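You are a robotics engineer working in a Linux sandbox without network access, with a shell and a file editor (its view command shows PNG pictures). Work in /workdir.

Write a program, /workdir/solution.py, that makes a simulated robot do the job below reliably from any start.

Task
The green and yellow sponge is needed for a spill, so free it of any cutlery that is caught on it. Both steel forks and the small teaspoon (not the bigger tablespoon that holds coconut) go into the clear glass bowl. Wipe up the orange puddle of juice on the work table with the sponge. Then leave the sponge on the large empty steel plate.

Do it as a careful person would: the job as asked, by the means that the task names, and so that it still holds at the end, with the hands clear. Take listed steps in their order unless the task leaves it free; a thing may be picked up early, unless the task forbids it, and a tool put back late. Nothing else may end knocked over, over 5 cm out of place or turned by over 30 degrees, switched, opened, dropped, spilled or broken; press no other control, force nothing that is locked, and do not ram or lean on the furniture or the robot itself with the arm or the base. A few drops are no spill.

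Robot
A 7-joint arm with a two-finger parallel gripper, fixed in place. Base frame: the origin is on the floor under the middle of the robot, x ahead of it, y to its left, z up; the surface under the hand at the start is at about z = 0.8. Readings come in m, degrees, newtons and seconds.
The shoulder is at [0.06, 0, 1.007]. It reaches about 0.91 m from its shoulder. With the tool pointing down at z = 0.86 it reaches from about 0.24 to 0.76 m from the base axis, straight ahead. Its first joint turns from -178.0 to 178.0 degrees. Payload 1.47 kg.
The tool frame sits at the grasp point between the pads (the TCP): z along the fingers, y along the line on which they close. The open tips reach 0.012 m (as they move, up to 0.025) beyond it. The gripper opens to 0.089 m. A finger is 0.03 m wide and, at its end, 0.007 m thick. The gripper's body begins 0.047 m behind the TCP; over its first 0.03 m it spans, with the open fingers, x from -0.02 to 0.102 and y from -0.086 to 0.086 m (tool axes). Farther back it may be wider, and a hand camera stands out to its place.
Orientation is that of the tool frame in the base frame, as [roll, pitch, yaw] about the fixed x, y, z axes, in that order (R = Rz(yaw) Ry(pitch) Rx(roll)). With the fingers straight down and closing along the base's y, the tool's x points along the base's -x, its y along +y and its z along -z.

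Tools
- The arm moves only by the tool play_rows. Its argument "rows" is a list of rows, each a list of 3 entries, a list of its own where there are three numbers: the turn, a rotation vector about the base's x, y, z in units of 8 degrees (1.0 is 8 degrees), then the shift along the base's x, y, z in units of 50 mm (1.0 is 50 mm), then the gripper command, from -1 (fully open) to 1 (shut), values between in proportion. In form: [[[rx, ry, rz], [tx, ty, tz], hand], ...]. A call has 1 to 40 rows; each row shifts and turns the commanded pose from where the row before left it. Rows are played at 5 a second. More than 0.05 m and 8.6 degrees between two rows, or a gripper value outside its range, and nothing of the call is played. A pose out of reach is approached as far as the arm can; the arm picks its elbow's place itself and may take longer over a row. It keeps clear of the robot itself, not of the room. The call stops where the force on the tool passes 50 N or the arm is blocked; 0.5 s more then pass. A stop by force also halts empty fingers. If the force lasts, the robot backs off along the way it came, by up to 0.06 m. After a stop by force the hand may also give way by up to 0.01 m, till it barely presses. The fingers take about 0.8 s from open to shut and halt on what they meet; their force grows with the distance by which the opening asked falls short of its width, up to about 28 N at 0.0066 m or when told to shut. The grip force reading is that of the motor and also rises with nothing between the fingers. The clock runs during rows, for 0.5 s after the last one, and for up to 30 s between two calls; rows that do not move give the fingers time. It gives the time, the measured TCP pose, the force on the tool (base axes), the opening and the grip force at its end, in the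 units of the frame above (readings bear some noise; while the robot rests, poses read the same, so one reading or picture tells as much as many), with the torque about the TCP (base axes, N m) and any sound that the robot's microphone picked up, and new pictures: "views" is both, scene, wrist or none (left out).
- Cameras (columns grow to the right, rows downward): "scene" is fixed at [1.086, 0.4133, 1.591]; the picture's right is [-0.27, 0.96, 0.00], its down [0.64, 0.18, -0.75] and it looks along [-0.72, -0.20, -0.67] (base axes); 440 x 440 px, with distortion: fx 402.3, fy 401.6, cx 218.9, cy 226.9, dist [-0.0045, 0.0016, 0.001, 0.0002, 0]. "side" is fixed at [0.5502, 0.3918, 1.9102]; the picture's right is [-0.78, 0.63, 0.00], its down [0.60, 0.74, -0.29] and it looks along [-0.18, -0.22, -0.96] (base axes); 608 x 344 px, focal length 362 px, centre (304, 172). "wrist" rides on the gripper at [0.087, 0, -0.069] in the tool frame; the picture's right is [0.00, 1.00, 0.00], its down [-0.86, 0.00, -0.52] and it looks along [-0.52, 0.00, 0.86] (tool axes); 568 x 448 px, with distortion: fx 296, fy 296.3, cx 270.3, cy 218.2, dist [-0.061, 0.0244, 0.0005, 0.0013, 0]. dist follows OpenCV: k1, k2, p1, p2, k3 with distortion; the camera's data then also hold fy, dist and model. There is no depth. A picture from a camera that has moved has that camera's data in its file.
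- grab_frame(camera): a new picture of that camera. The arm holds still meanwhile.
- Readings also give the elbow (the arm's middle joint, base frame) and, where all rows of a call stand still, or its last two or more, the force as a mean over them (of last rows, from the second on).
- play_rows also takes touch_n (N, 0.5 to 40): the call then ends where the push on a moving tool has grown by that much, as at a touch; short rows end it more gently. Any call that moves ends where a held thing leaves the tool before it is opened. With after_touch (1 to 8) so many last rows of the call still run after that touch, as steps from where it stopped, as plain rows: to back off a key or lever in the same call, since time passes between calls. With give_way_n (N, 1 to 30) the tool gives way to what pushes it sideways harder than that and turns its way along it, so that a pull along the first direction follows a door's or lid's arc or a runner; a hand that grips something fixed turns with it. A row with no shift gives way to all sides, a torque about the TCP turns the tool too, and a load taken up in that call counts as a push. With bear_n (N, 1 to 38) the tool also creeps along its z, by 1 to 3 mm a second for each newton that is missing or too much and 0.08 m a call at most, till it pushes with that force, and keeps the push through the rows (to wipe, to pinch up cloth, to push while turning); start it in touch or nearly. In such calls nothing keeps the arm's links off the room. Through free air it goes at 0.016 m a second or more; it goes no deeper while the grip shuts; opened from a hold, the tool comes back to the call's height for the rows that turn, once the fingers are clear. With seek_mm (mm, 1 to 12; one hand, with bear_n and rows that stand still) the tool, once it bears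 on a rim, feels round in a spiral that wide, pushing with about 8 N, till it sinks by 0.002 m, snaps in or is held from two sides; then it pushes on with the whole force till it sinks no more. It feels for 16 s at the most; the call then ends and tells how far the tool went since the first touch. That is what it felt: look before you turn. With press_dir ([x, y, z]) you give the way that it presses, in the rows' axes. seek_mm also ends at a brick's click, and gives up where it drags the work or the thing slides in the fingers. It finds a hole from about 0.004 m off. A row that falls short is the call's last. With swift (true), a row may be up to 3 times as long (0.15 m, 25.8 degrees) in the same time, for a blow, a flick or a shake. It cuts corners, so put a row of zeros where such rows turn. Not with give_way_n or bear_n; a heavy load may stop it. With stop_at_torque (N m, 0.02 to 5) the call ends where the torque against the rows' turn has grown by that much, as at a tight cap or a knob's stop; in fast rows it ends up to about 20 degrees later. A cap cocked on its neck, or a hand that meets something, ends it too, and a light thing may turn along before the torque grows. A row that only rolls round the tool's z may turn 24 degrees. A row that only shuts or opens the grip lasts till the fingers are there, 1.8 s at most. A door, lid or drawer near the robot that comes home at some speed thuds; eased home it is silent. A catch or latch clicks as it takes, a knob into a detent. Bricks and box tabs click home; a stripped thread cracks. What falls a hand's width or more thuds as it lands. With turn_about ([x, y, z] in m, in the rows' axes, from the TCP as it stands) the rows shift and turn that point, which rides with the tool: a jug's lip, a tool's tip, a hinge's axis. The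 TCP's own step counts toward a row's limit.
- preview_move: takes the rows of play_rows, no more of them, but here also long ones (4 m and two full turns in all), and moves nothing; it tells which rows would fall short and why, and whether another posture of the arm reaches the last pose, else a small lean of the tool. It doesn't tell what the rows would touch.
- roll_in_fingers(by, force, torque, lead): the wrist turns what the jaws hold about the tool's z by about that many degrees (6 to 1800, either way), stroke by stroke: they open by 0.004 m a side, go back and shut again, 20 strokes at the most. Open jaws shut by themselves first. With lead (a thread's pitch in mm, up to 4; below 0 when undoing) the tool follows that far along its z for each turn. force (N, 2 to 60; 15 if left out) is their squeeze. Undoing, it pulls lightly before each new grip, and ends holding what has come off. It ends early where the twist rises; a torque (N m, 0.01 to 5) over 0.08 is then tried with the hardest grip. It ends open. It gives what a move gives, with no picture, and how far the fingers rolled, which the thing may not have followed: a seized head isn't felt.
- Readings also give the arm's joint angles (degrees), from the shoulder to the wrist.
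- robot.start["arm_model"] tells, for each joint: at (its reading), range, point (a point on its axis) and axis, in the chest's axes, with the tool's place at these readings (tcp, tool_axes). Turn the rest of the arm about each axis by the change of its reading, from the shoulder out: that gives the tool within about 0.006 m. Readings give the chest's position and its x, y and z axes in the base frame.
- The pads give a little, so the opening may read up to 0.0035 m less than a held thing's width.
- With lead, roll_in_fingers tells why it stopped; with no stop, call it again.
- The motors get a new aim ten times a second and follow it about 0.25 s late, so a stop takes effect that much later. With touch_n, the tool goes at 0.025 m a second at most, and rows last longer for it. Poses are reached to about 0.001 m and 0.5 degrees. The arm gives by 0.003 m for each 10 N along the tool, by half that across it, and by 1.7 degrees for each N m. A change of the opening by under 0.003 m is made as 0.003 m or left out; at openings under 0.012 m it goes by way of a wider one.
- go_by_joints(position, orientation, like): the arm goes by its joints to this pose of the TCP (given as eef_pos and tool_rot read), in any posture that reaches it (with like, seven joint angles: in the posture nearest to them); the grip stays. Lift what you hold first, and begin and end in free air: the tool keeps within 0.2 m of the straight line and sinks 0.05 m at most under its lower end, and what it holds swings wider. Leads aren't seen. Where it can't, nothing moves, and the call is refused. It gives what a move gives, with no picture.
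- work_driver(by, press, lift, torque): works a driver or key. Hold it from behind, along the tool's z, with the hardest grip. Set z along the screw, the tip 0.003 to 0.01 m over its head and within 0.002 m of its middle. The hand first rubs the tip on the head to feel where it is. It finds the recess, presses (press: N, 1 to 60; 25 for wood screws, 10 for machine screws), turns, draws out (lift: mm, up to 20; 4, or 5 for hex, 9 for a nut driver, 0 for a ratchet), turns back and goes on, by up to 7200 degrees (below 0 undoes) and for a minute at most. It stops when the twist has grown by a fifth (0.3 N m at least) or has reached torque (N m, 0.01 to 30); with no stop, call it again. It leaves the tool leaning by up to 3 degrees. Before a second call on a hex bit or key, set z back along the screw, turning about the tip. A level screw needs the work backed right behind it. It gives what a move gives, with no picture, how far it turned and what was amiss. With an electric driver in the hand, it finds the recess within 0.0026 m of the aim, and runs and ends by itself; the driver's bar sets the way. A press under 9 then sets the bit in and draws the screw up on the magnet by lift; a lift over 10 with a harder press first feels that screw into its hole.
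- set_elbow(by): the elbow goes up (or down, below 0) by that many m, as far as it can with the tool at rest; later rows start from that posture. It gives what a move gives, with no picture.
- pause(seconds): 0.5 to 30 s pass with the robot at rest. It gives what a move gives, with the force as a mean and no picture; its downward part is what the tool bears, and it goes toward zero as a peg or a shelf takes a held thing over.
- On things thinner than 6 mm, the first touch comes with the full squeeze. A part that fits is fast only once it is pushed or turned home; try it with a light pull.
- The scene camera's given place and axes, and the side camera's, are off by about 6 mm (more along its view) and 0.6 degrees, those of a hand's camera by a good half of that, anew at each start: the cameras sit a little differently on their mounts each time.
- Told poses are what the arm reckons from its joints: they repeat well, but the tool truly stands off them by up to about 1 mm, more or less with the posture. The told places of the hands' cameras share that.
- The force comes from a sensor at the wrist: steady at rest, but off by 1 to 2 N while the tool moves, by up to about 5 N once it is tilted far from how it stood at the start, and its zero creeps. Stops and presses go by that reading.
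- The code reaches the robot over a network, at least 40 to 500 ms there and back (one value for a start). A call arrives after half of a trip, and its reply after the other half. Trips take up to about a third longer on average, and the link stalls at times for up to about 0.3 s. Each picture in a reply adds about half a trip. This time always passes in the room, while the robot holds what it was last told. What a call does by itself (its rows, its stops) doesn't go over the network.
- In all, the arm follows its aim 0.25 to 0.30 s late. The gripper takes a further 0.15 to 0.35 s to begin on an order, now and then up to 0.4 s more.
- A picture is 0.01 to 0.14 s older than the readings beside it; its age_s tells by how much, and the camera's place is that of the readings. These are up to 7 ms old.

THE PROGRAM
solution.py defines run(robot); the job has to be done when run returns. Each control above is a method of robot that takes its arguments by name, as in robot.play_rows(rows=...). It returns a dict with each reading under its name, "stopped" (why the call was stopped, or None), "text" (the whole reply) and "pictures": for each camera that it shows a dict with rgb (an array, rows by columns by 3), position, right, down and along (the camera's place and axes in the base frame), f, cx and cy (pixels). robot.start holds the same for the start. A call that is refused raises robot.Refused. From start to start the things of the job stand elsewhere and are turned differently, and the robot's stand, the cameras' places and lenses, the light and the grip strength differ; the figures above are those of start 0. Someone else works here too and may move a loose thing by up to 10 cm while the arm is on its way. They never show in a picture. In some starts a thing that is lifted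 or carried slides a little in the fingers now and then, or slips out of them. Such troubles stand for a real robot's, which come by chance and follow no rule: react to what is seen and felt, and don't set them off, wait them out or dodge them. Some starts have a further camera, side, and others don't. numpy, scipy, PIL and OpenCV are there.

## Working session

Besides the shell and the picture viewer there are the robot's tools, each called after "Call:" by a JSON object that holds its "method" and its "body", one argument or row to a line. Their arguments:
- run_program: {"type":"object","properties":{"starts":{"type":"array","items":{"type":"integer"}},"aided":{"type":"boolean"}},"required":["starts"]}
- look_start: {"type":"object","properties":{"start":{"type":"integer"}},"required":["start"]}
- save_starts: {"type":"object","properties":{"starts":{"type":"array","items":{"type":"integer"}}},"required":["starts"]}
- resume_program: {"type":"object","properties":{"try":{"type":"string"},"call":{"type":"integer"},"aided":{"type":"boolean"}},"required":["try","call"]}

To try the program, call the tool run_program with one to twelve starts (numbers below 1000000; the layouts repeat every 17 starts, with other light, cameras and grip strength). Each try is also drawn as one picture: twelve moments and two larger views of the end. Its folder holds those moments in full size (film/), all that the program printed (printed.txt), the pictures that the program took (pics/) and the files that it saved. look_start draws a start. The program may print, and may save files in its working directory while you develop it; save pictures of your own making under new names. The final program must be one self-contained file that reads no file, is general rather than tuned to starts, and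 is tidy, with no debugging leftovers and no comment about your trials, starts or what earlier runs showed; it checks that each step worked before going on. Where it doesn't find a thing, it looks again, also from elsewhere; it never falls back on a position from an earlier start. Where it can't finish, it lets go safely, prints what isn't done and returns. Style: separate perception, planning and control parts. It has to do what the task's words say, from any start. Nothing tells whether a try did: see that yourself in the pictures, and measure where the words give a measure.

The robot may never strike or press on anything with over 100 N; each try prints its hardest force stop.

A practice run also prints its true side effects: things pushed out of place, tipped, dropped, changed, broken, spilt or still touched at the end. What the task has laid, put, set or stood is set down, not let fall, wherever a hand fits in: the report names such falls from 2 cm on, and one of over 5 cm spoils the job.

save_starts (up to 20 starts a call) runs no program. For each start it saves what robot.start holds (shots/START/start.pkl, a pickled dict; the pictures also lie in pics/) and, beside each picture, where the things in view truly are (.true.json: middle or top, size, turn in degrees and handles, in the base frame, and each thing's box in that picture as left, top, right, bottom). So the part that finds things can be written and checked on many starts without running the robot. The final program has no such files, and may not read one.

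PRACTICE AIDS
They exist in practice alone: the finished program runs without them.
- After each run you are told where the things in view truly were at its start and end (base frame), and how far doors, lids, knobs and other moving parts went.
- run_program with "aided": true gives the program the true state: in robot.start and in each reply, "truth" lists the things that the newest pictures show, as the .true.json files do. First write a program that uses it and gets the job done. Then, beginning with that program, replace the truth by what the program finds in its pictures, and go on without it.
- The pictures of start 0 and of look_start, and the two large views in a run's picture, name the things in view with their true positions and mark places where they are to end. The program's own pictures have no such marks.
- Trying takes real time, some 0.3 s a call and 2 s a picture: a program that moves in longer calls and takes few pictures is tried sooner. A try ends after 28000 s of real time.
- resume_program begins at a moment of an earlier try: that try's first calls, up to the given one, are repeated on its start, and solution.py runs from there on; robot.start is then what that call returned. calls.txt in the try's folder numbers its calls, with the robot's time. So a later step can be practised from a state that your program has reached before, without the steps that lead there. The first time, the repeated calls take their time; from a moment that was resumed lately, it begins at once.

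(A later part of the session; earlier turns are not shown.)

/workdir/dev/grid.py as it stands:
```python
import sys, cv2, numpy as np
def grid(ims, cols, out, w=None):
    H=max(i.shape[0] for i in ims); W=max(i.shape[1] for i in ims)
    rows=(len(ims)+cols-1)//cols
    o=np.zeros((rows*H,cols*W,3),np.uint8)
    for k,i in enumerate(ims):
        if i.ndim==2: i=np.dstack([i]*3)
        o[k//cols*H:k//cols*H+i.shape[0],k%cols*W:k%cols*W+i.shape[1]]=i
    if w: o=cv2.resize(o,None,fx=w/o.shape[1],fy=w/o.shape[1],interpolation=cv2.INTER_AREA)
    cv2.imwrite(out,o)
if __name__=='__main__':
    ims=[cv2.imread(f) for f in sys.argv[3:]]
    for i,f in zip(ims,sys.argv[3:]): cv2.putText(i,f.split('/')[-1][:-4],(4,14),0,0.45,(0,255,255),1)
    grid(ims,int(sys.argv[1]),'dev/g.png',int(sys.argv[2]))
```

```bash
cd /workdir && cat src/a2_models.py src/b_view.py
```

```text
# ======================================================================================
# Models: the things
# ======================================================================================

@dataclass(frozen=True, eq=False)
class Outline:
    """Edge marks of a thing; each row: along, across, height, bearing of the edge's normal, weight."""
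    marks: np.ndarray
    doubt: float = 0.0      # how much better than usual it must fit to be believed

    @property
    def points(self):
        return self.marks[self.marks[:, 4] > 0, :3]

    def sloped(self, angle):
        """With the head lowered by this angle."""
        marks, pivot = self.marks.copy(), 0.008 * UP
        marks[:, :3] = Rotation.from_euler("y", angle, degrees=True).apply(marks[:, :3] - pivot) + pivot
        return Outline(marks)


def cutlery_outline(profile, tines, roll):
    """Outline of a piece at rest, rolled about its length; profile rows: along, half width, height in mm."""
    turn = Rotation.from_euler("x", roll, degrees=True)
    cos, sin, _ = unit(roll)
    rims = [turn.apply(profile * (1, side, 1) - (0, 0, 6)) + (0, 1.7 * side * np.sign(cos) * abs(sin), 0)
            for side in (-1, 1)]
    marks = [(*(rims[0][0] + rims[1][0]) / 2, 0.0, 2.0)]
    for rim in rims:
        run = np.concatenate([[0], np.cumsum(np.linalg.norm(np.diff(rim[:, :2], axis=0), axis=1))])
        for distance in np.arange(8, run[-1] - 2, 8):
            before, mark, after = np.transpose([np.interp(distance + np.array([-2, 0, 2]), run, x) for x in rim.T])
            marks.append((*mark, 90 + bearing(after - before), 1.0))
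        marks += [(rim[0, 0] - beyond, *rim[1, 1:], 90.0, -1.0) for beyond in (9, 16)]
    if abs(cos) > 0.9:
        marks += [(*turn.apply((along, across, height - 6)), 90.0, 0.6)
                  for along, height in tines for across in (-8.9, -4.7, -2.1, 2.1, 4.7, 8.9)]
    marks, body = np.array(marks), np.vstack(rims)
    lowest, tilt = max(((body[:, 2] + tilt * body[:, 0]).min(), tilt) for tilt in np.linspace(-0.2, 0.2, 81))
    marks[:, 2] += tilt * marks[:, 0] - lowest + 1.5
    return Outline(marks / (1000, 1000, 1000, 1, 1), doubt=0.13 if roll else 0.0)


def ring_outline(*rings):
    """Outline from circles given as (radius, height)."""
    return Outline(np.array([(*(radius * unit(angle)[:2]), height, angle, 1.0)
                             for radius, height in rings for angle in range(0, 360, 10)]))


class Kind:
    """A kind of cutlery: its outlines, how well they must fit, and how it comes to rest in the bowl."""

    def __init__(self, name, profile, least_fit, tines=(), rolls=(180,), rest_height=0.0, rest_slope=0.0):
        self.name, self.least_fit = name, least_fit
        self.rest_height, self.rest_slope = rest_height, rest_slope
        self.length = np.ptp(profile[:, 0]) / 1000
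        self.face_up, *self.tumbled = (cutlery_outline(profile, tines, roll) for roll in (0, *rolls))


@dataclass(frozen=True, eq=False)
class Piece:
    """A piece of cutlery as seen: place is under its middle, yaw points to its head."""
    kind: Kind
    outline: Outline
    place: np.ndarray
    yaw: float
    score: float

    @property
    def points(self):
        return self.place + self.outline.points @ level_axes(self.yaw)

    @property
    def is_on_sponge(self):
        return self.place[2] > TABLE_Z + 0.015

    def spot(self, along):
        """The middle of its cross section this far toward the head."""
        near = np.abs(self.outline.points[:, 0] - along) < 0.009
        return self.place + np.array([along, *self.outline.points[near, 1:].mean(0)]) @ level_axes(self.yaw)

    @property
    def evidence(self):
        """The fit, with a long outline counting for more than a short one."""
        return (self.score - self.outline.doubt) * np.sqrt(self.kind.length)

    def coincides(self, other):
        along, across, _ = level_axes(self.yaw) @ (other.place - self.place)
        return abs(wrap(self.yaw - other.yaw, 180)) < 15 and abs(across) < 0.012 + 0.1 * abs(along) < 0.026


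@dataclass(frozen=True, eq=False)
class Sponge:
    """The sponge as seen: place is the middle of its top, bare the share of the top that shows."""
    place: np.ndarray
    yaw: float
    bare: float

    @property
    def points(self):
        half = SPONGE_SIZE[:2] / 2
        box = lattice(np.linspace(-1, 1, 7) * half[0], np.linspace(-1, 1, 5) * half[1], [0.0, -SPONGE_SIZE[2]])
        return self.place + box @ level_axes(self.yaw)

    def covers(self, points, margin=0.0):
        offsets = np.abs((points - self.place) @ level_axes(self.yaw).T)
        return (offsets[..., :2] < SPONGE_SIZE[:2] / 2 + margin).all(-1)


SPOON_PROFILE = np.array([(-70, 0, 2), (-67, 4.2, 2), (-50, 4.2, 2), (-25, 3.3, 6), (0, 2.4, 10), (25, 2, 11),
                          (31, 9, 10), (39, 13.5, 9), (48, 14.5, 9), (57, 12.5, 9), (65, 7.5, 9), (70, 0, 9)])
FORK_PROFILE = np.array([(-97.5, 0, 2), (-95, 5.4, 2), (-75, 5.4, 2), (-45, 4.9, 5), (-25, 3.8, 8), (-5, 2.9, 10),
                         (10, 2.6, 11), (16, 3.2, 11), (28, 7.7, 9), (36, 11, 7), (46, 12.3, 3.5), (58, 12, 1),
                         (70, 12, 3), (85, 11.5, 10), (97.5, 11, 20)])
FORK = Kind("fork", FORK_PROFILE, 0.27, tines=[(56, 1), (70, 3), (85, 10)], rolls=(180, 97, -97, 50, -50),
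            rest_height=0.052, rest_slope=33.0)
TEASPOON = Kind("teaspoon", SPOON_PROFILE, 0.5, rest_height=0.026, rest_slope=25.0)
TABLESPOON = Kind("tablespoon", SPOON_PROFILE * 1.36, 0.33)


@dataclass(frozen=True, eq=False)
class Dish:
    """A round dish: its outline, and its upper face as rows of (radius, height)."""
    name: str
    outline: Outline
    face: np.ndarray

    @property
    def radius(self):
        return self.face[-1, 0]

    def points(self, place):
        square = lattice(*[np.linspace(-self.radius, self.radius, 21)] * 2, [0.0])
        return place + square[np.linalg.norm(square, axis=1) <= self.radius]


BOWL = Dish("bowl", ring_outline((0.096, 0.085), (0.0935, 0.089), (0.0435, 0.003), (0.037, 0.003)),
            np.array([(0.04, 0.004), (0.052, 0.012), (0.063, 0.022), (0.075, 0.041), (0.084, 0.061),
                      (0.093, 0.089), (0.099, 0.089)]))
PLATE = Dish("plate", ring_outline((0.104, 0.019)), np.array([(0.09, 0.003), (0.1, 0.019), (0.105, 0.019)]))
SPONGE_SIZE = np.array([0.09, 0.06, 0.032])
SPONGE_TOP = TABLE_Z + SPONGE_SIZE[2]


# ======================================================================================
# Perception: cameras
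# ======================================================================================

class Grid:
    """A level raster: columns along the bearing yaw, rows to the left of it."""

    def __init__(self, centre, size, cell, yaw=0.0):
        self.cell, self.yaw = cell, yaw
        self.axes = level_axes(yaw)[:2, :2]
        columns, rows = (int(round(s / cell)) | 1 for s in size)
        self.shape = (rows, columns)
        self.origin = np.asarray(centre)[:2] - np.array([columns // 2, rows // 2]) * cell @ self.axes

    def to_world(self, cells):
        return self.origin + np.asarray(cells, float) * self.cell @ self.axes

    def to_cells(self, points):
        return (np.asarray(points)[..., :2] - self.origin) @ self.axes.T / self.cell

    def value_at(self, layer, point):
        return sample(layer.astype(np.float32), self.to_cells(point))

    def points(self, z):
        rows, columns = np.indices(self.shape)
        return np.dstack([self.to_world(np.dstack([columns, rows])), np.broadcast_to(z, self.shape)])


def sample(image, pixels, outside=0):
    """Interpolated values of an image at (column, row) places of any array shape."""
    pixels = np.asarray(pixels, np.float32)
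    flat = pixels.reshape(-1, 2)
    padded = np.zeros((-(-len(flat) // 1024) * 1024, 2), np.float32)
    padded[:len(flat)] = flat
    values = cv2.remap(image, padded.reshape(-1, 1024, 2), None, cv2.INTER_LINEAR, borderValue=(outside,) * 4)
    return values.reshape(len(padded), -1)[:len(flat)].reshape(pixels.shape[:-1] + image.shape[2:])


def blur(image, sigma):
    return cv2.GaussianBlur(image, (0, 0), sigma)


def morph(image, operation, radius):
    """A morphological operation with a disc of this radius in cells."""
    disc = cv2.getStructuringElement(cv2.MORPH_ELLIPSE, (2 * int(round(radius)) + 1,) * 2)
    if image.dtype == bool:
        return cv2.morphologyEx(image.astype(np.uint8), operation, disc) > 0
    return cv2.morphologyEx(image, operation, disc)


class View:
    """One picture with its camera; for the hand camera, tool is (pose, opening, points of what is held)."""

    def __init__(self, picture, tool=None, mounting=None):
        self.rgb = np.ascontiguousarray(picture["rgb"], np.float32)
        self.told_place = np.array(picture["position"], float)
        self.told_axes = np.array([picture["right"], picture["down"], picture["along"]], float)
        self.focal = np.array([picture["f"], picture.get("fy", picture["f"])], float)
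        self.centre = np.array([picture["cx"], picture["cy"]], float)
        self.lens = np.array(picture.get("dist", np.zeros(5)), float)
        self.tool = tool
        self.remount(np.zeros(6) if mounting is None else mounting)
        self.mask_hand()

    def remount(self, error):
        """Correct the camera by its mounting error: a shift and a small turn in its own axes."""
        self.place = self.told_place + error[:3] @ self.told_axes
        self.axes = Rotation.from_rotvec(error[3:]).as_matrix().T @ self.told_axes

    def mask_hand(self):
        """Mark the pixels that show the room and not the fingers or what they hold."""
        hand = np.zeros(self.rgb.shape[:2], np.uint8)
        if self.tool is not None:
            pose, width, held = self.tool
            fingers = [finger_tiers(width, side) for side in (-1, 1)]
            parts = [np.vstack(pair) for tiers in fingers for pair in zip(tiers, tiers[1:])]
            for part in parts + ([] if held is None else [held]):
                cv2.fillConvexPoly(hand, cv2.convexHull(self.project(pose.to_base(part)).astype(np.int32)), 1)
            hand[int(0.92 * len(hand)):] = 1
        self.usable = 1 - cv2.dilate(hand, np.ones((15, 15), np.uint8)).astype(np.float32)
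        self.usable[:2] = self.usable[-2:] = self.usable[:, :2] = self.usable[:, -2:] = 0

    def project(self, points):
        local = (np.asarray(points, float) - self.place) @ self.axes.T
        depth = np.maximum(local[..., 2], 1e-3)
        x, y = np.clip(local[..., 0] / depth, -1.8, 1.8), np.clip(local[..., 1] / depth, -1.8, 1.8)
        k1, k2, p1, p2, k3 = self.lens
        r2 = x * x + y * y
        gain = 1 + r2 * (k1 + r2 * (k2 + r2 * k3))
        bent = [x * gain + 2 * p1 * x * y + p2 * (r2 + 2 * x * x), y * gain + p1 * (r2 + 2 * y * y) + 2 * p2 * x * y]
        return np.stack(bent, -1) * self.focal + self.centre

    def rays(self, pixels):
        """Directions through these pixels, in the camera's axes."""
        matrix = np.array([[self.focal[0], 0, self.centre[0]], [0, self.focal[1], self.centre[1]], [0, 0, 1]])
        flat = cv2.undistortPoints(np.asarray(pixels, float).reshape(-1, 1, 2), matrix, self.lens).reshape(-1, 2)
        return np.column_stack([flat, np.ones(len(flat))])

    def meet(self, rays, z):
        """Where these rays meet the level plane at height z."""
        directions = rays @ self.axes
        return self.place + directions * (z - self.place[2]) / np.minimum(directions[:, 2:], -1e-3)

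    def from_above(self, grid, z):
        """The picture redrawn on the grid at height z, and where it is valid."""
        pixels = self.project(grid.points(z)).astype(np.float32)
        return (cv2.remap(self.rgb, pixels, None, cv2.INTER_LINEAR, borderMode=cv2.BORDER_REPLICATE),
                cv2.remap(self.usable, pixels, None, cv2.INTER_LINEAR) > 0.99)

    def sees(self, points):
        return sample(self.usable, self.project(points)) > 0.99


def fuse(views, grid, z, feature, layers):
    """Mean over the views of a feature of the plane at height z; steep views count most."""
    total = np.zeros((layers, *grid.shape), np.float32)
    weights = np.zeros(grid.shape, np.float32)
    points = grid.points(z)
    for view in views:
        rgb, valid = view.from_above(grid, z)
        if valid.any():
            x, y, width, height = cv2.boundingRect(valid.astype(np.uint8))
            part = np.s_[y:y + height, x:x + width]
            steepness = (view.place[2] - z) / np.linalg.norm(points[part] - view.place, axis=2)
            weight = (valid[part] * steepness ** 4).astype(np.float32)
            total[(slice(None), *part)] += weight * feature(rgb[part])
            weights[part] += weight
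    return total / np.maximum(weights, 1e-6)


def grain(rgb, fine=0.8, coarse=4.0):
    """The fine texture of a picture, free of slow changes of light."""
    grey = rgb.mean(2)
    return blur(grey, fine) - blur(grey, coarse)


def table_matches(first, second, grid, half=12, search=9):
    """Rays of two views that meet the same bits of wood grain."""
    (a, a_valid), (b, b_valid) = first, second
    reach = half + search
    shared = cv2.erode((a_valid & b_valid).astype(np.uint8), np.ones((2 * reach + 1,) * 2, np.uint8),
                       borderValue=0)
    pairs = []
    for row, column in np.argwhere(shared[::20, ::20]) * 20:
        fit = cv2.matchTemplate(b[row - reach:row + reach + 1, column - reach:column + reach + 1],
                                a[row - half:row + half + 1, column - half:column + half + 1], cv2.TM_CCOEFF_NORMED)
        _, best, _, (u, v) = cv2.minMaxLoc(fit)
        if best > 0.7 and 0 < u < 2 * search and 0 < v < 2 * search:
            du = 0.5 * (fit[v, u + 1] - fit[v, u - 1]) / max(2 * best - fit[v, u + 1] - fit[v, u - 1], 1e-6)
            dv = 0.5 * (fit[v + 1, u] - fit[v - 1, u]) / max(2 * best - fit[v + 1, u] - fit[v - 1, u], 1e-6)
            pairs.append([(column, row), (column + u - search + du, row + v - search + dv)])
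    return grid.to_world(np.reshape(pairs, (-1, 2, 2)))


def calibrate(views, grid):
    """Mounting error of the hand camera, such that all views agree about the table's grain."""
    maps = [(grain(rgb), valid) for rgb, valid in (view.from_above(grid, TABLE_Z) for view in views)]
    ties = []
    for i, j in itertools.combinations(range(len(views)), 2):
        pairs = table_matches(maps[i], maps[j], grid)
        if len(pairs) >= 8:
            points = np.dstack([pairs, np.full((len(pairs), 2), TABLE_Z)])
            ties.append([(view, view.rays(view.project(points[:, k]))) for k, view in enumerate((views[i], views[j]))])
    spread = np.array([0.003] * 3 + [0.006] * 3)

    def misfit(scaled):
        for view in views:
            view.remount(scaled * spread)
        gaps = [(a.meet(a_rays, TABLE_Z) - b.meet(b_rays, TABLE_Z))[:, :2].ravel() for (a, a_rays), (b, b_rays) in ties]
        return np.concatenate([gap / 0.001 for gap in gaps] + [scaled])

    error = optimize.least_squares(misfit, np.zeros(6), loss="soft_l1").x * spread
    for view in views:
        view.remount(error)
        view.mask_hand()
    return error
```

```bash
cd /workdir && cat src/c_edges.py src/d_colour.py src/e_terrain.py
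```

```text
# ======================================================================================
# Perception: things known by their outline
# ======================================================================================

EDGE_DIRECTIONS = 12
ALL_YAWS = np.arange(0, 360, 3)
DISH_FIT = 0.27
OPPONENT_COLOURS = np.array([[1 / 3, 1 / 3, 1 / 3], [1.0, 0.0, -1.0], [-0.7, 1.4, -0.7]], np.float32)


def edge_strength(rgb, cell):
    """For each direction, how much an edge across it stands out from its surroundings (about 0 to 1)."""
    colours = blur(rgb @ OPPONENT_COLOURS.T, 0.6)
    dx, dy = (cv2.Sobel(colours, cv2.CV_32F, *order, ksize=1) for order in ((1, 0), (0, 1)))
    offsets = np.moveaxis(np.indices((13, 13))[::-1] - 6, 0, -1)
    length = min(0.003 / cell, 3.0)
    layers = []
    for k in range(EDGE_DIRECTIONS):
        normal, tangent = (unit(180 * k / EDGE_DIRECTIONS + turn)[:2] for turn in (0, 90))
        streak = np.exp(-0.5 * ((offsets @ normal / 0.5) ** 2 + (offsets @ tangent / length) ** 2))
        step = cv2.filter2D(cv2.addWeighted(dx, normal[0], dy, normal[1], 0), -1, streak / streak.sum())
        size = np.sqrt(cv2.transform(step * step, np.ones((1, 3))))
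        span = int(0.04 / cell) | 1
        usual = cv2.blur(size, (span, span)) + 2
        layers.append((size - usual) / (size + usual))
    return 2 * np.array(layers)


class Edges:
    """Edges of several views on one grid, for any height."""
    LEVEL = 0.004

    def __init__(self, views, grid):
        self.views, self.grid, self.levels = views, grid, {}

    def at(self, z):
        level = round((z - TABLE_Z) / self.LEVEL)
        if level not in self.levels:
            self.levels[level] = fuse(self.views, self.grid, TABLE_Z + level * self.LEVEL,
                                      lambda rgb: edge_strength(rgb, self.grid.cell), EDGE_DIRECTIONS)
        return self.levels[level]

    def fit(self, outline, base, yaw):
        """How well the outline fits, for each cell as its middle, on a support at height base."""
        rows, columns = self.grid.shape
        score = np.zeros((rows, columns), np.float32)
        turn = yaw - self.grid.yaw
        shifts = np.rint(outline.marks[:, :2] @ level_axes(turn)[:2, :2] / self.grid.cell)
        for (du, dv), (_, _, height, normal, weight) in zip(shifts.astype(int), outline.marks):
            if abs(du) < columns and abs(dv) < rows:
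                layer = self.at(base + height)[round((normal + turn) * EDGE_DIRECTIONS / 180) % EDGE_DIRECTIONS]
                target = score[max(-dv, 0):rows - max(dv, 0), max(-du, 0):columns - max(du, 0)]
                cv2.scaleAdd(layer[max(dv, 0):rows + min(dv, 0), max(du, 0):columns + min(du, 0)], weight, target, target)
        return score / np.maximum(outline.marks[:, 4], 0).sum()

    def search(self, outline, base, yaws=(0.0,), count=1, spacing=0.03, allowed=None):
        """The best (score, place, yaw) of an outline, at most one within each spacing."""
        best = np.full(self.grid.shape, -1, np.float32)
        best_yaw = np.zeros(self.grid.shape, np.float32)
        for yaw in yaws:
            score = self.fit(outline, base, yaw)
            best_yaw[score > best] = yaw
            np.maximum(best, score, best)
        if allowed is not None:
            best[~allowed] = -1
        found = []
        for _ in range(count):
            _, score, _, cell = cv2.minMaxLoc(best)
            found.append((score, at_height(self.grid.to_world(cell), base), float(best_yaw[cell[::-1]])))
            cv2.circle(best, cell, int(spacing / self.grid.cell), -1, -1)
        return found


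def find_dish(edges, dish, allowed=None):
    """The dish's place on the table, or None."""
    score, place, _ = edges.search(dish.outline, TABLE_Z, allowed=allowed)[0]
    seen = np.any([view.sees(place + dish.outline.points) for view in edges.views], axis=0).mean()
    return place if score > DISH_FIT * max(seen, 0.5) else None


def face_up(kind):
    return [kind.face_up]


def any_way_up(kind):
    """The shapes of a piece that may have tumbled."""
    return [kind.face_up, *kind.tumbled]


def leaning(kind):
    """The shapes of a piece at rest in the bowl, head down or up."""
    return [kind.face_up.sloped(slope) for slope in (kind.rest_slope - 3, kind.rest_slope - 12, -kind.rest_slope)]


def match_cutlery(edges, kind, shapes, base, yaws, allowed, count=1):
    """The best fits of each shape of a kind, good or not."""
    return [Piece(kind, outline, place, yaw, score) for outline in shapes(kind)
            for score, place, yaw in edges.search(outline, base, yaws, count, 0.015, allowed)]


def best_of(pieces):
    return max(pieces, key=lambda piece: piece.evidence)


def refit(piece, views, reach, turn, shapes=None, cell=0.001):
    """The best fit of this kind of piece within reach and turn of where it is thought to lie."""
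    grid = Grid(piece.place, (0.25 + 2 * reach, 0.08 + 2 * reach), cell, piece.yaw)
    offsets = np.abs((grid.points(piece.place[2]) - piece.place) @ level_axes(piece.yaw).T)
    allowed = (offsets[..., 0] <= reach) & (offsets[..., 1] <= min(reach, 0.014))
    return best_of(match_cutlery(Edges(views, grid), piece.kind, shapes or (lambda kind: [piece.outline]),
                                 piece.place[2], piece.yaw + np.linspace(-turn, turn, 13), allowed))


def stands_out(piece, views):
    """By how many grey levels the handle differs more from its two sides than they do from each other."""
    line = np.array([piece.spot(along) for along in np.linspace(-0.42, 0.05, 16) * piece.kind.length])
    sides = line + np.multiply.outer([-0.011, -0.002, 0.0, 0.002, 0.011], unit(piece.yaw + 90))[:, None]
    view = min(views, key=lambda view: apart(view.place, piece.place) - view.sees(line).mean())
    left, *middle, right = sample(view.rgb, view.project(sides)) @ OPPONENT_COLOURS.T
    detour = np.linalg.norm(middle - left, axis=-1) + np.linalg.norm(middle - right, axis=-1)
    return np.median(detour.max(0) / 2 - np.linalg.norm(left - right, axis=-1))


def is_credible(piece, views):
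    return piece.score > piece.kind.least_fit + piece.outline.doubt and stands_out(piece, views) > 4


def as_tablespoon(piece, views):
    """The best fit of the big spoon, either way round, to the same thing."""
    return best_of([refit(replace(piece, kind=TABLESPOON, yaw=piece.yaw + turn), views, 0.04, 6, face_up, 0.0015)
                    for turn in (0, 180)])


def assign(candidates, wanted, taken=()):
    """For the wanted kinds, the best candidates that explain different things."""
    kept, wanted = [], list(wanted)
    for piece in sorted(candidates, key=lambda piece: -piece.evidence):
        if piece.kind in wanted and not any(piece.coincides(other) for other in (*taken, *kept)):
            kept.append(piece)
            wanted.remove(piece.kind)
    return kept


def cutlery_candidates(edges, kinds, shapes, allowed, sponge):
    """Credible fits of these kinds in the allowed cells, on the table or on the sponge, and of the big spoon."""
    supports = [(edges, TABLE_Z, allowed)]
    if sponge is not None:
        top = Edges(edges.views, Grid(sponge.place, (0.33, 0.33), 0.0015))
        supports = [(edges, TABLE_Z, allowed & ~sponge.covers(edges.grid.points(TABLE_Z))),
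                    (top, SPONGE_TOP - 0.004, sponge.covers(top.grid.points(SPONGE_TOP), 0.014))]
    pieces = []
    for kind in dict.fromkeys(kinds):
        hints = [piece for support, base, cells in supports
                 for piece in match_cutlery(support, kind, shapes, base, ALL_YAWS, cells, 4)]
        pieces += [refit(hint, edges.views, 0.006, 3, cell=0.0015)
                   for hint in assign(hints, [kind] * 5) if hint.score > 0.7 * kind.least_fit]
    pieces += [as_tablespoon(piece, edges.views) for piece in assign(pieces, [FORK, TEASPOON] * 5)]
    return [piece for piece in pieces if is_credible(piece, edges.views)]


def find_in_bowl(views, bowl, kind, stowed):
    """The best fit of one more piece of this kind in the bowl, or None."""
    edges = Edges(views, Grid(bowl, (0.3, 0.3), 0.0015))
    allowed = apart(edges.grid.points(0.0), bowl) < 0.055
    hints = match_cutlery(edges, kind, leaning, TABLE_Z + kind.rest_height, ALL_YAWS, allowed, 4)
    fits = [refit(hint, views, 0.004, 3, leaning) for hint in assign(hints, [kind] * 4, stowed)]
    return next(iter(assign([piece for piece in fits if piece.score > kind.least_fit], [kind], stowed)), None)


# ======================================================================================
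# Perception: things known by their colour
# ======================================================================================

SPONGE_FIT = 0.35
DROP_AREA = 0.005 ** 2


def colour_layers(rgb):
    return np.moveaxis(blur(rgb, 0.8), -1, 0)


def is_green(red, green, blue):
    return np.minimum(green - red, green - blue) > 0.04 * (red + green + blue + 30)


def is_yellow(red, green, blue):
    return (np.minimum(red, green) - blue > 0.11 * (red + green + blue + 30)) & (np.abs(green - red) < 0.13 * red)


def find_sponge(views, grid):
    """The sponge by its top, green or (turned over) yellow, or None."""
    for is_face in (is_green, is_yellow):
        face = is_face(*fuse(views, grid, SPONGE_TOP, colour_layers, 3)).astype(np.float32)
        near = Grid(grid.to_world(cv2.minMaxLoc(blur(face, 0.02 / grid.cell))[3]), (0.16, 0.16), 0.001)
        face = is_face(*fuse(views, near, SPONGE_TOP, colour_layers, 3)).astype(np.float32)
        whole, points, fits = morph(face, cv2.MORPH_CLOSE, 14), near.points(SPONGE_TOP), []
        for yaw in range(0, 180, 2):
            model = Sponge(points[80, 80], yaw, 1.0)
            top, surround = model.covers(points[20:-20, 20:-20]), model.covers(points[20:-20, 20:-20], 0.008)
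            _, score, _, cell = cv2.minMaxLoc(cv2.filter2D(whole, -1, (2.0 * top - surround) / top.sum(),
                                                           borderType=cv2.BORDER_CONSTANT))
            fits.append((score, yaw, cell))
        score, yaw, cell = max(fits)
        if score > SPONGE_FIT:
            sponge = Sponge(at_height(near.to_world(cell), SPONGE_TOP), yaw, 1.0)
            return replace(sponge, bare=face[sponge.covers(points, -0.006)].mean())
    return None


def shows_sponge(view):
    """Whether the sponge fills the gap between the fingers."""
    spots = view.tool[0].to_base(lattice(np.linspace(-0.015, 0.015, 7), np.linspace(-0.01, 0.01, 5), [0.003]))
    colours = sample(view.rgb, view.project(spots)).T
    return (is_green(*colours) | is_yellow(*colours)).mean() > 0.6


def find_puddle(views, grid):
    """The cells of the one wide, evenly orange patch on the table, or None."""
    colours = fuse(views, grid, TABLE_Z, colour_layers, 3)
    red, green, blue = colours
    hue = (green - blue) / np.maximum(red - blue, 1)
    glow = (red - blue) * ((hue > 0.3) & (hue < 0.72) & (red - blue > 0.2 * (red + blue)))
    _, least, _, (column, row) = cv2.minMaxLoc(morph(glow.astype(np.float32), cv2.MORPH_ERODE, 0.016 / grid.cell))
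    if least < 35:
        return None
    labels, _ = ndimage.label(morph(resembles(colours, colours[:, row, column], 0.16), cv2.MORPH_OPEN, 0.004 / grid.cell))
    return ndimage.binary_fill_holes(labels == labels[row, column]) if labels[row, column] else None


def resembles(colours, colour, tolerance):
    """Where the colour layers are like this colour: in brightness within the tolerance, closer in tint."""
    ratio = np.log((colours + 5) / (np.reshape(colour, (3, 1, 1)) + 5))
    return (np.abs(ratio.mean(0)) < tolerance) & (np.abs(ratio - ratio.mean(0)).max(0) < tolerance / 2)


def juice_left(before, after, grid, puddle):
    """The cells of the puddle that still have the juice's colour, from two like views."""
    old, new = (fuse([view], grid, TABLE_Z, colour_layers, 3) for view in (before, after))
    around = morph(puddle, cv2.MORPH_DILATE, 0.03 / grid.cell) & ~morph(puddle, cv2.MORPH_DILATE, 0.01 / grid.cell)
    new *= np.median((old[:, around] + 1) / (new[:, around] + 1), axis=1).reshape(3, 1, 1)
    wet = resembles(new, np.median(old[:, puddle], axis=1), 0.14)
    return morph(wet & morph(puddle, cv2.MORPH_DILATE, 0.003 / grid.cell), cv2.MORPH_OPEN, 0.002 / grid.cell)


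# ======================================================================================
# Perception: what stands in the hand's way
# ======================================================================================

def table_evidence(views, grid):
    """For each view, the cells where it shows the bare table, and those where something hides it."""
    shots = [view.from_above(grid, TABLE_Z) for view in views]
    slopes = [np.gradient(grain(rgb, 0.9, 5.0))[::-1] for rgb, _ in shots]
    valid = [morph(valid, cv2.MORPH_ERODE, 4) for _, valid in shots]
    best = np.full((len(views), *grid.shape), -np.inf, np.float32)
    for i, j in itertools.combinations(range(len(views)), 2):
        shared, baseline = valid[i] & valid[j], grid.axes @ (views[j].place - views[i].place)[:2]
        if shared.any() and np.linalg.norm(baseline) > 0.06:
            du, dv = (baseline / np.linalg.norm(baseline)).tolist()
            a, b = (np.tanh((slopes[k][0] * du + slopes[k][1] * dv) / 2) for k in (i, j))
            likeness = blur(a * b, 3.5) / np.sqrt(blur(a * a, 3.5) * blur(b * b, 3.5) + 1e-4)
            best[[i, j]] = np.maximum(best[[i, j]], np.where(shared, likeness, -np.inf))
    bare = np.array([morph(layer > 0.55, cv2.MORPH_OPEN, 3) for layer in best])
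    table = np.zeros(grid.shape, np.uint8)
    if bare.any():
        cv2.fillConvexPoly(table, cv2.convexHull(cv2.findNonZero(bare.any(0).astype(np.uint8))), 1)
    return bare, ~bare & np.isfinite(best) & (table > 0)


class Terrain:
    """The heights of all that stands around a place."""

    def __init__(self, centre):
        self.centre = centre
        self.grid = Grid(centre, (0.48, 0.48), 0.003)
        self.points = self.grid.points(TABLE_Z)
        self.heights = np.full(self.grid.shape, TABLE_Z, np.float32)
        self.widened = {}

    def carve(self, views):
        """Take as solid what hides the table in two views and is seen through in none."""
        table = Grid(self.centre, (0.8, 0.8), 0.002)
        bare, hidden = (layers.astype(np.float32) for layers in table_evidence(views, table))
        for z in TABLE_Z + np.arange(0.01, 0.19, 0.01):
            votes = np.zeros(self.grid.shape, np.float32)
            for view, view_bare, view_hidden in zip(views, bare, hidden):
                stretch = (view.place[2] - TABLE_Z) / (view.place[2] - z)
                cells = table.to_cells(view.place + (self.points - view.place) * stretch)
                votes += sample(view_hidden - 100 * view_bare, cells)
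            self.heights[morph(votes > 1.5, cv2.MORPH_OPEN, 1)] = z

    def near(self, points, margin):
        """The cells within the margin of any of these points."""
        cells = np.zeros(self.grid.shape, np.uint8)
        for cell in np.rint(self.grid.to_cells(points)).astype(int).tolist():
            cv2.circle(cells, cell, round(margin / self.grid.cell), 1, -1)
        return cells > 0

    def clear(self, points):
        """Forget what was carved around things whose shape is known."""
        self.heights[self.near(points, 0.024)] = TABLE_Z

    def put_dish(self, dish, place):
        radius = apart(self.points, place)
        self.heights[radius < dish.radius] = TABLE_Z + np.interp(radius[radius < dish.radius], *dish.face.T)

    def put_sponge(self, sponge):
        self.heights[sponge.covers(self.points)] = SPONGE_TOP

    def put_piece(self, points):
        """Add a piece of cutlery by the points of its outline."""
        for point in points:
            spot = self.near([point], 0.005)
            self.heights[spot] = np.maximum(self.heights[spot], point[2] + 0.004)

    def intrusion(self, points, margin=0.0):
        """How deep the deepest of these points (last but one axis) lies in things widened by the margin."""
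        if margin not in self.widened:
            operation = cv2.MORPH_DILATE if margin > 0 else cv2.MORPH_ERODE
            self.widened[margin] = morph(self.heights, operation, abs(margin) / self.grid.cell)
        return (sample(self.widened[margin], self.grid.to_cells(points), TABLE_Z) - points[..., 2]).max(-1)


# ======================================================================================
# Perception: what is known of the table
# ======================================================================================

class Scene:
    """The last known places of the things of the job."""
    CLOSE_RANGE = 0.18

    def __init__(self):
        self.dishes = {BOWL: None, PLATE: None}
        self.sponge = None
        self.puddle = None
        self.loose = []
        self.stowed = []
        self.tablespoon = []
        self.survey_views = []
        self.surveyed_points = np.empty((0, 3))

    def missing(self, besides=()):
        """The kinds of cutlery that are not in the bowl, nor among these pieces."""
        kinds = [FORK, FORK, TEASPOON]
        for piece in (*self.stowed, *besides):
            kinds.remove(piece.kind)
        return kinds

    def next_piece(self):
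        """What lies on the sponge comes first, the fork before the spoon."""
        return max(self.loose, key=lambda piece: (piece.is_on_sponge, piece.kind.length, piece.score))

    def note_dish(self, dish, place):
        """What lies in the bowl goes where the bowl goes."""
        if dish is BOWL and self.stowed:
            self.stowed = [replace(piece, place=piece.place + place - self.dishes[BOWL]) for piece in self.stowed]
        self.dishes[dish] = place

    def note_survey(self, views, grid):
        self.loose = []
        self.note(views, grid, np.ones(grid.shape, bool), face_up if not self.survey_views else any_way_up)
        self.survey_views, self.surveyed_points = views, self.known_points()

    def note_close_look(self, views, place):
        self.loose = [piece for piece in self.loose if apart(piece.place, place) > self.CLOSE_RANGE - 0.02]
        grid = Grid(place, (0.58, 0.58), 0.0015)
        self.note(views, grid, apart(grid.points(TABLE_Z), place) < self.CLOSE_RANGE, any_way_up)

    def note(self, views, grid, allowed, shapes):
        """Take in all that these views show of the allowed cells."""
        edges, table = Edges(views, grid), grid.points(TABLE_Z)
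        for dish in self.dishes:
            place = find_dish(edges, dish, allowed)
            if place is not None:
                self.note_dish(dish, place)
        sponge = find_sponge(views, grid)
        if any(grid.value_at(allowed, seen.place) for seen in (sponge, self.sponge) if seen is not None):
            self.sponge = sponge
        if self.puddle is None:
            wet = find_puddle(views, grid)
            self.puddle = None if wet is None else table[wet]
        wanted = self.missing(besides=self.loose)
        if wanted:
            allowed = allowed & (apart(table, SHOULDER) > 0.15) & (apart(table, SHOULDER) < 0.87)
            if self.dishes[BOWL] is not None:
                allowed &= apart(table, self.dishes[BOWL]) > 0.07
            known = [replace(piece, score=np.inf) for piece in self.tablespoon]
            found = assign(known + cutlery_candidates(edges, wanted, shapes, allowed, sponge), [*wanted, TABLESPOON],
                           taken=self.loose + self.stowed)
            self.tablespoon = [piece for piece in found if piece.kind is TABLESPOON]
            self.loose += [piece for piece in found if piece.kind is not TABLESPOON]

    def known_points(self):
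        """Points all over the things whose shape is known."""
        things = [dish.points(place) for dish, place in self.dishes.items() if place is not None]
        things += [thing.points for thing in (self.sponge, *self.loose, *self.stowed) if thing is not None]
        return np.vstack([np.empty((0, 3)), *things])

    def terrain(self, centre, views, leaving_out=None):
        """What stands around a place: the known things but one, and whatever else the views show."""
        terrain = Terrain(centre)
        if views:
            terrain.carve(views)
            terrain.clear(np.vstack([self.surveyed_points, self.known_points()]))
        for dish, place in self.dishes.items():
            if place is not None:
                terrain.put_dish(dish, place)
        if self.sponge is not None and self.sponge is not leaving_out:
            terrain.put_sponge(self.sponge)
        for piece in self.loose + self.stowed:
            if piece is not leaving_out:
                terrain.put_piece(piece.points)
        return terrain
```

```bash
cd /workdir && cat dev/hooks.py dev/build.sh dev/f.sh dev/ed.py; cat dev/lib.py; ls dev runs
```

```text
# ---------------- development hooks ----------------
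import pickle as _pk, traceback as _tb, time as _time
_LOG = open('log.txt', 'w'); _N = [0]; _ARM = [None]
def _log(*a):
    t = _ARM[0].reading['t'] if _ARM[0] else 0
    print('%6.1f' % t, *a, file=_LOG, flush=True)
def _fmt(x):
    if isinstance(x, Piece): return '%s(%.2f %s %.0f o%d)' % (x.kind.name, x.score, x.place.round(3).tolist(), wrap(x.yaw), next((r for r, o in zip((0, 180, 97, -97, 50, -50), any_way_up(x.kind)) if o is x.outline), -1))
    if isinstance(x, Pose): return 'Pose(%s h%.0f p%.0f r%.0f)' % (x.place.round(3).tolist(), x.heading, x.pitch, x.roll)
    if isinstance(x, Sponge): return 'Sponge(%s %.0f %.2f)' % (x.place.round(3).tolist(), x.yaw, x.bare)
    if isinstance(x, np.ndarray): return str(x.round(3).tolist()) if x.size < 7 else 'arr(%d)' % (x.sum() if x.dtype == bool else len(x))
    if isinstance(x, (list, tuple)): return '[' + ' '.join(_fmt(i) for i in x[:5]) + ']'
    if isinstance(x, (float, np.floating)): return '%.3f' % x
    return str(x)[:90]
def _wrap(owner, name, extra=None):
    f = owner[name] if isinstance(owner, dict) else getattr(owner, name)
    def g(*a, **k):
        r = f(*a, **k); _log(name, _fmt(r) if r is not None or not extra else '', extra(*a) if extra else ''); return r
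    if isinstance(owner, dict): owner[name] = g
    else: setattr(owner, name, g)
def _look(self):
    import sys
    _ARM[0] = self
    r = self.robot.grab_frame(camera='wrist'); p = r['pictures']['wrist']; _N[0] += 1
    fr = sys._getframe(1)
    while fr.f_code.co_name in ('look_from', '<listcomp>', 'g', 'look_into_bowl'): fr = fr.f_back
    tag = fr.f_code.co_name.replace('_', '')
    _pk.dump(dict(p, cam='wrist', pos=self.pose.place, R=self.pose.axes, width=self.reading['width'], held=self.held, truth=r.get('truth')), open('p%03d_%s.pkl' % (_N[0], tag), 'wb'))
    if self.mounting is not None: np.save('cal.npy', self.mounting)
    if tag != 'survey': _log('   pic', _N[0], tag, ' '.join('%s%s' % (t['name'][:4], np.round(t['centre'], 3).tolist()) for t in r.get('truth') or [] if t['name'] in ('fork', 'teaspoon', 'sponge') and apart(t['centre'], self.pose.place) < 0.12))
    return View(p, (self.pose, self.reading['width'], self.held), self.mounting)
Arm.look = _look
_st = lambda a, *x: '%s F%s w%.4f g%.1f' % (_fmt(a.pose), a.reading['wrist_force'], a.reading['width'], a.reading['grip_force'])
_wrap(Arm, 'feel_down', lambda a, goal, *x: _st(a) + ' goal z %.3f' % goal.place[2]); _wrap(Arm, 'grip', _st); _wrap(Arm, 'rub', _st); _wrap(Arm, 'take_posture', lambda a, *x: a.reading['joint angles'])
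for _n in ('follow', 'first_in_reach', 'dish_shift', 'go_over'): _wrap(Job, _n)
for _n in ('find_in_bowl', 'find_sponge', 'find_puddle', 'juice_left', 'plan_wipe'): _wrap(globals(), _n)
_wrap(Scene, 'note', lambda s, *a: '%s %s %s %s' % (_fmt(list(s.dishes.values())), _fmt(s.loose), _fmt(s.tablespoon), _fmt(s.puddle.mean(0)) if s.puddle is not None else None))
_reaches = Arm.reaches
def _r(self, goal):
    ok = _reaches(self, goal)
    if not ok: _log('   unreachable', _fmt(goal))
    return ok
Arm.reaches = _r
def _si(self, msg):
    Exception.__init__(self, msg); a = _ARM[0]; _log('SETBACK', msg, _st(a) if a else ''); print('setback t=%.0f pic%d:' % (a.reading['t'] if a else 0, _N[0]), msg[:80])
Setback.__init__ = _si
_EL = [9, 0]
_play = Arm.play
def _p(self, path, **o):
    _ARM[0] = self
    try: return _play(self, path, **o)
    finally:
        e = self.reading['elbow'][2]
        if e < _EL[0]: _EL[:] = e, self.reading['t']
        if e < 1.03 or abs(self.reading['joint angles'][0]) > 150: _log('   elbow', self.reading['elbow'], self.reading['joint angles'], _fmt(self.pose))
Arm.play = _p
_run = run
def run(robot):
    try: _run(robot)
    except Exception: _log(_tb.format_exc()); print(_tb.format_exc()[-700:])
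    _log('END cpu', _time.process_time(), 'lowest elbow', _EL)
#!/bin/bash
cd /workdir; cat src/*.py > solution.py
for f in "$@"; do cat dev/$f.py >> solution.py; done
python3 -m pyflakes solution.py 2>/dev/null; python3 -c "exec(open('solution.py').read())"; wc -l solution.py
#!/bin/bash
# compact log: f.sh run from to
grep -v "^.\{7\}dish_shift\|go_over\|find_sponge\|feel_down False\|grip .*g0\.[0-9]$\|take_posture True" /workdir/runs/$1/log.txt | sed 's/Pose//; s/first_in_reach//; s/\[tablespoon.*//; s/note  \[\[[^]]*\] \[[^]]*\]\]/note/; s/, /,/g; s/0\././g' | cut -c1-170 | awk -v a=${2:-0} -v b=${3:-9999} '$1>=a && $1<=b'
def sub(f,a,b):
    f='/workdir/src/'+f+'.py' if '/' not in f else f
    s=open(f).read(); assert s.count(a)==1,(f,a,s.count(a)); open(f,'w').write(s.replace(a,b))
def cut(f,a,b,new):
    f='/workdir/src/'+f+'.py' if '/' not in f else f
    s=open(f).read(); assert s.count(a)==1,(f,a,s.count(a)); i=s.index(a); j=s.index(b,i+1); open(f,'w').write(s[:i]+new+s[j:])
import sys, glob, pickle, time, os
sys.path.insert(0,'/workdir/dev')
from grid import grid as mosaic
src=''.join(open(f).read() for f in sorted(glob.glob('/workdir/src/*.py')))
exec(compile(src,'SRC','exec'))
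def load(f, err=None):
    p=pickle.load(open(f,'rb'))
    v=View(p,(Pose.from_axes(p['pos'],p['R']),p['width'],p.get('held')) if p.get('cam','wrist')=='wrist' else None, err); v.truth=p.get('truth'); v.file=f
    return v
def views(run,tag,err=None): return [load(f,err) for f in sorted(glob.glob(f'{run}/p*_{tag}.pkl'))]
def show(ims,cols,w=None): mosaic([np.clip(i,0,255).astype(np.uint8)[...,::-1] if i.ndim==3 else np.clip(i,0,255).astype(np.uint8) for i in ims],cols,'/workdir/dev/g.png',w)
def tru(v,name): return [t for t in (v.truth or []) if t['name']==name]
BIG=lambda: Grid((0.4,0.15),(1.1,1.7),0.002)
def cal(run):
    f=run+'/cal.npy'
    if not os.path.exists(f): np.save(f,calibrate(views(run,'survey'),BIG()))
    return np.load(f)

def alltruth(vs,name):
    o={}
    for v in vs:
        for t in tru(v,name): o[tuple(t['centre'])]=t
    return list(o.values())
def label(vs,p,yaw):
    b=min([(apart(t['centre'],p),n,t) for n in('fork','teaspoon','tablespoon','glass mixing bowl','draining plate') for t in alltruth(vs,n)],key=lambda x:x[0],default=(1,))
    if b[0]>0.05: return '-'
    d=level_axes(b[2]['yaw'])@(p-np.array(b[2]['centre']))*1000
    return '%s:%.0f,%.0f/%.0f'%(b[1][:4],d[0],d[1],wrap(yaw-b[2]['yaw']))
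def pl(vs,ps): return ' '.join('[%s%s %.2f %s]'%(p.kind.name[:3],oid(p),p.score,label(vs,p.place,p.yaw)) for p in ps)
def syaw(t):
    c=np.array(t['corners'])[:,:2]; return bearing(max((c[1]-c[0],c[2]-c[1]),key=np.linalg.norm))
def ortho(vs,g,z=0.8):
    best=np.zeros(g.shape); out=np.zeros((*g.shape,3),np.float32); P=g.points(z)
    for v in vs:
        rgb,valid=v.from_above(g,z); w=valid*(v.place[2]-z)/np.linalg.norm(P-v.place,axis=2)
        m=w>best; out[m]=rgb[m]; best[m]=w[m]
    return out
def draw(v,ps):
    im=v.rgb.copy()
    for p,col in zip(ps,[(255,0,0),(0,255,0),(0,120,255),(255,255,0),(255,0,255)]*3):
        for c in v.project(p.points): cv2.circle(im,tuple(c.round().astype(int)),1,col,-1)
    return im
def scene_of(run):
    f=run+'/scene.pk'; vs=views(run,'survey',cal(run))[:8]; S=Scene()
    if os.path.exists(f):
        d=pickle.load(open(f,'rb')); K={k.name:k for k in(FORK,TEASPOON,TABLESPOON)}
        S.dishes={BOWL:d['b'],PLATE:d['p']}; S.sponge=Sponge(*d['s']); S.puddle=d['w']; S.loose=[Piece(K[n],K[n].face_up,p,y,s) for n,p,y,s in d['l']]
        S.survey_views,S.surveyed_points=vs,S.known_points(); return S
    m=np.mean([azimuth(v.tool[0].place) for v in vs])+4.4
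    S.note_survey(vs,Grid(from_shoulder(m,0.48,TABLE_Z),(0.9,1.6),0.002,m))
    pickle.dump(dict(b=S.dishes[BOWL],p=S.dishes[PLATE],s=(S.sponge.place,S.sponge.yaw,S.sponge.bare),w=S.puddle,l=[(p.kind.name,p.place,p.yaw,p.score) for p in S.loose]),open(f,'wb'))
    return S
def tmap(T,poses=(),w=0.026,k=2.5):
    im=cv2.resize(cv2.applyColorMap(np.clip((T.heights-0.8)/0.18*255,0,255).astype(np.uint8),cv2.COLORMAP_TURBO)[...,::-1].copy(),None,fx=k,fy=k,interpolation=0)
    for p in poses:
        for c in T.grid.to_cells(p.to_base(hand_points(w))): im[int(c[1]*k+1),int(c[0]*k+1)]=255
    return im.astype(np.float32)

def oid(p): return next((' r%d'%r for r,o in zip((0,180,97,-97,50,-50),any_way_up(p.kind)) if o is p.outline),' s')
dev:
aided.py
base.py
build.sh
cam.py
ed.py
exp1.py
exp2.py
exp3.py
exp4.py
f.sh
fitprof.py
g.png
grid.py
hooks.py
lib.py
m0.png
m1.png
m2.png
m3.png
m4.png
m5.png
mont.py
t1.py
t10.py
t11.py
t12.py
t13.py
t14.py
t15.py
t16.py
t17.py
t18.py
t2.py
t3.py
t4.py
t5.py
t6.py
t7.py
t8.py
t9.py
wipes.py

runs:
002_start0
003_start0
004_start0
005_start0
006_start4
007_start1
007_start2
007_start3
007_start6
007_start8
007_start9
008_start1
008_start8
009_start2
009_start5
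009_start6
009_start9
010_start6
010_start9
011_start10
011_start11
011_start12
011_start23
011_start7
012_start13
012_start14
012_start15
012_start16
012_start17
012_start20
012_start21
```

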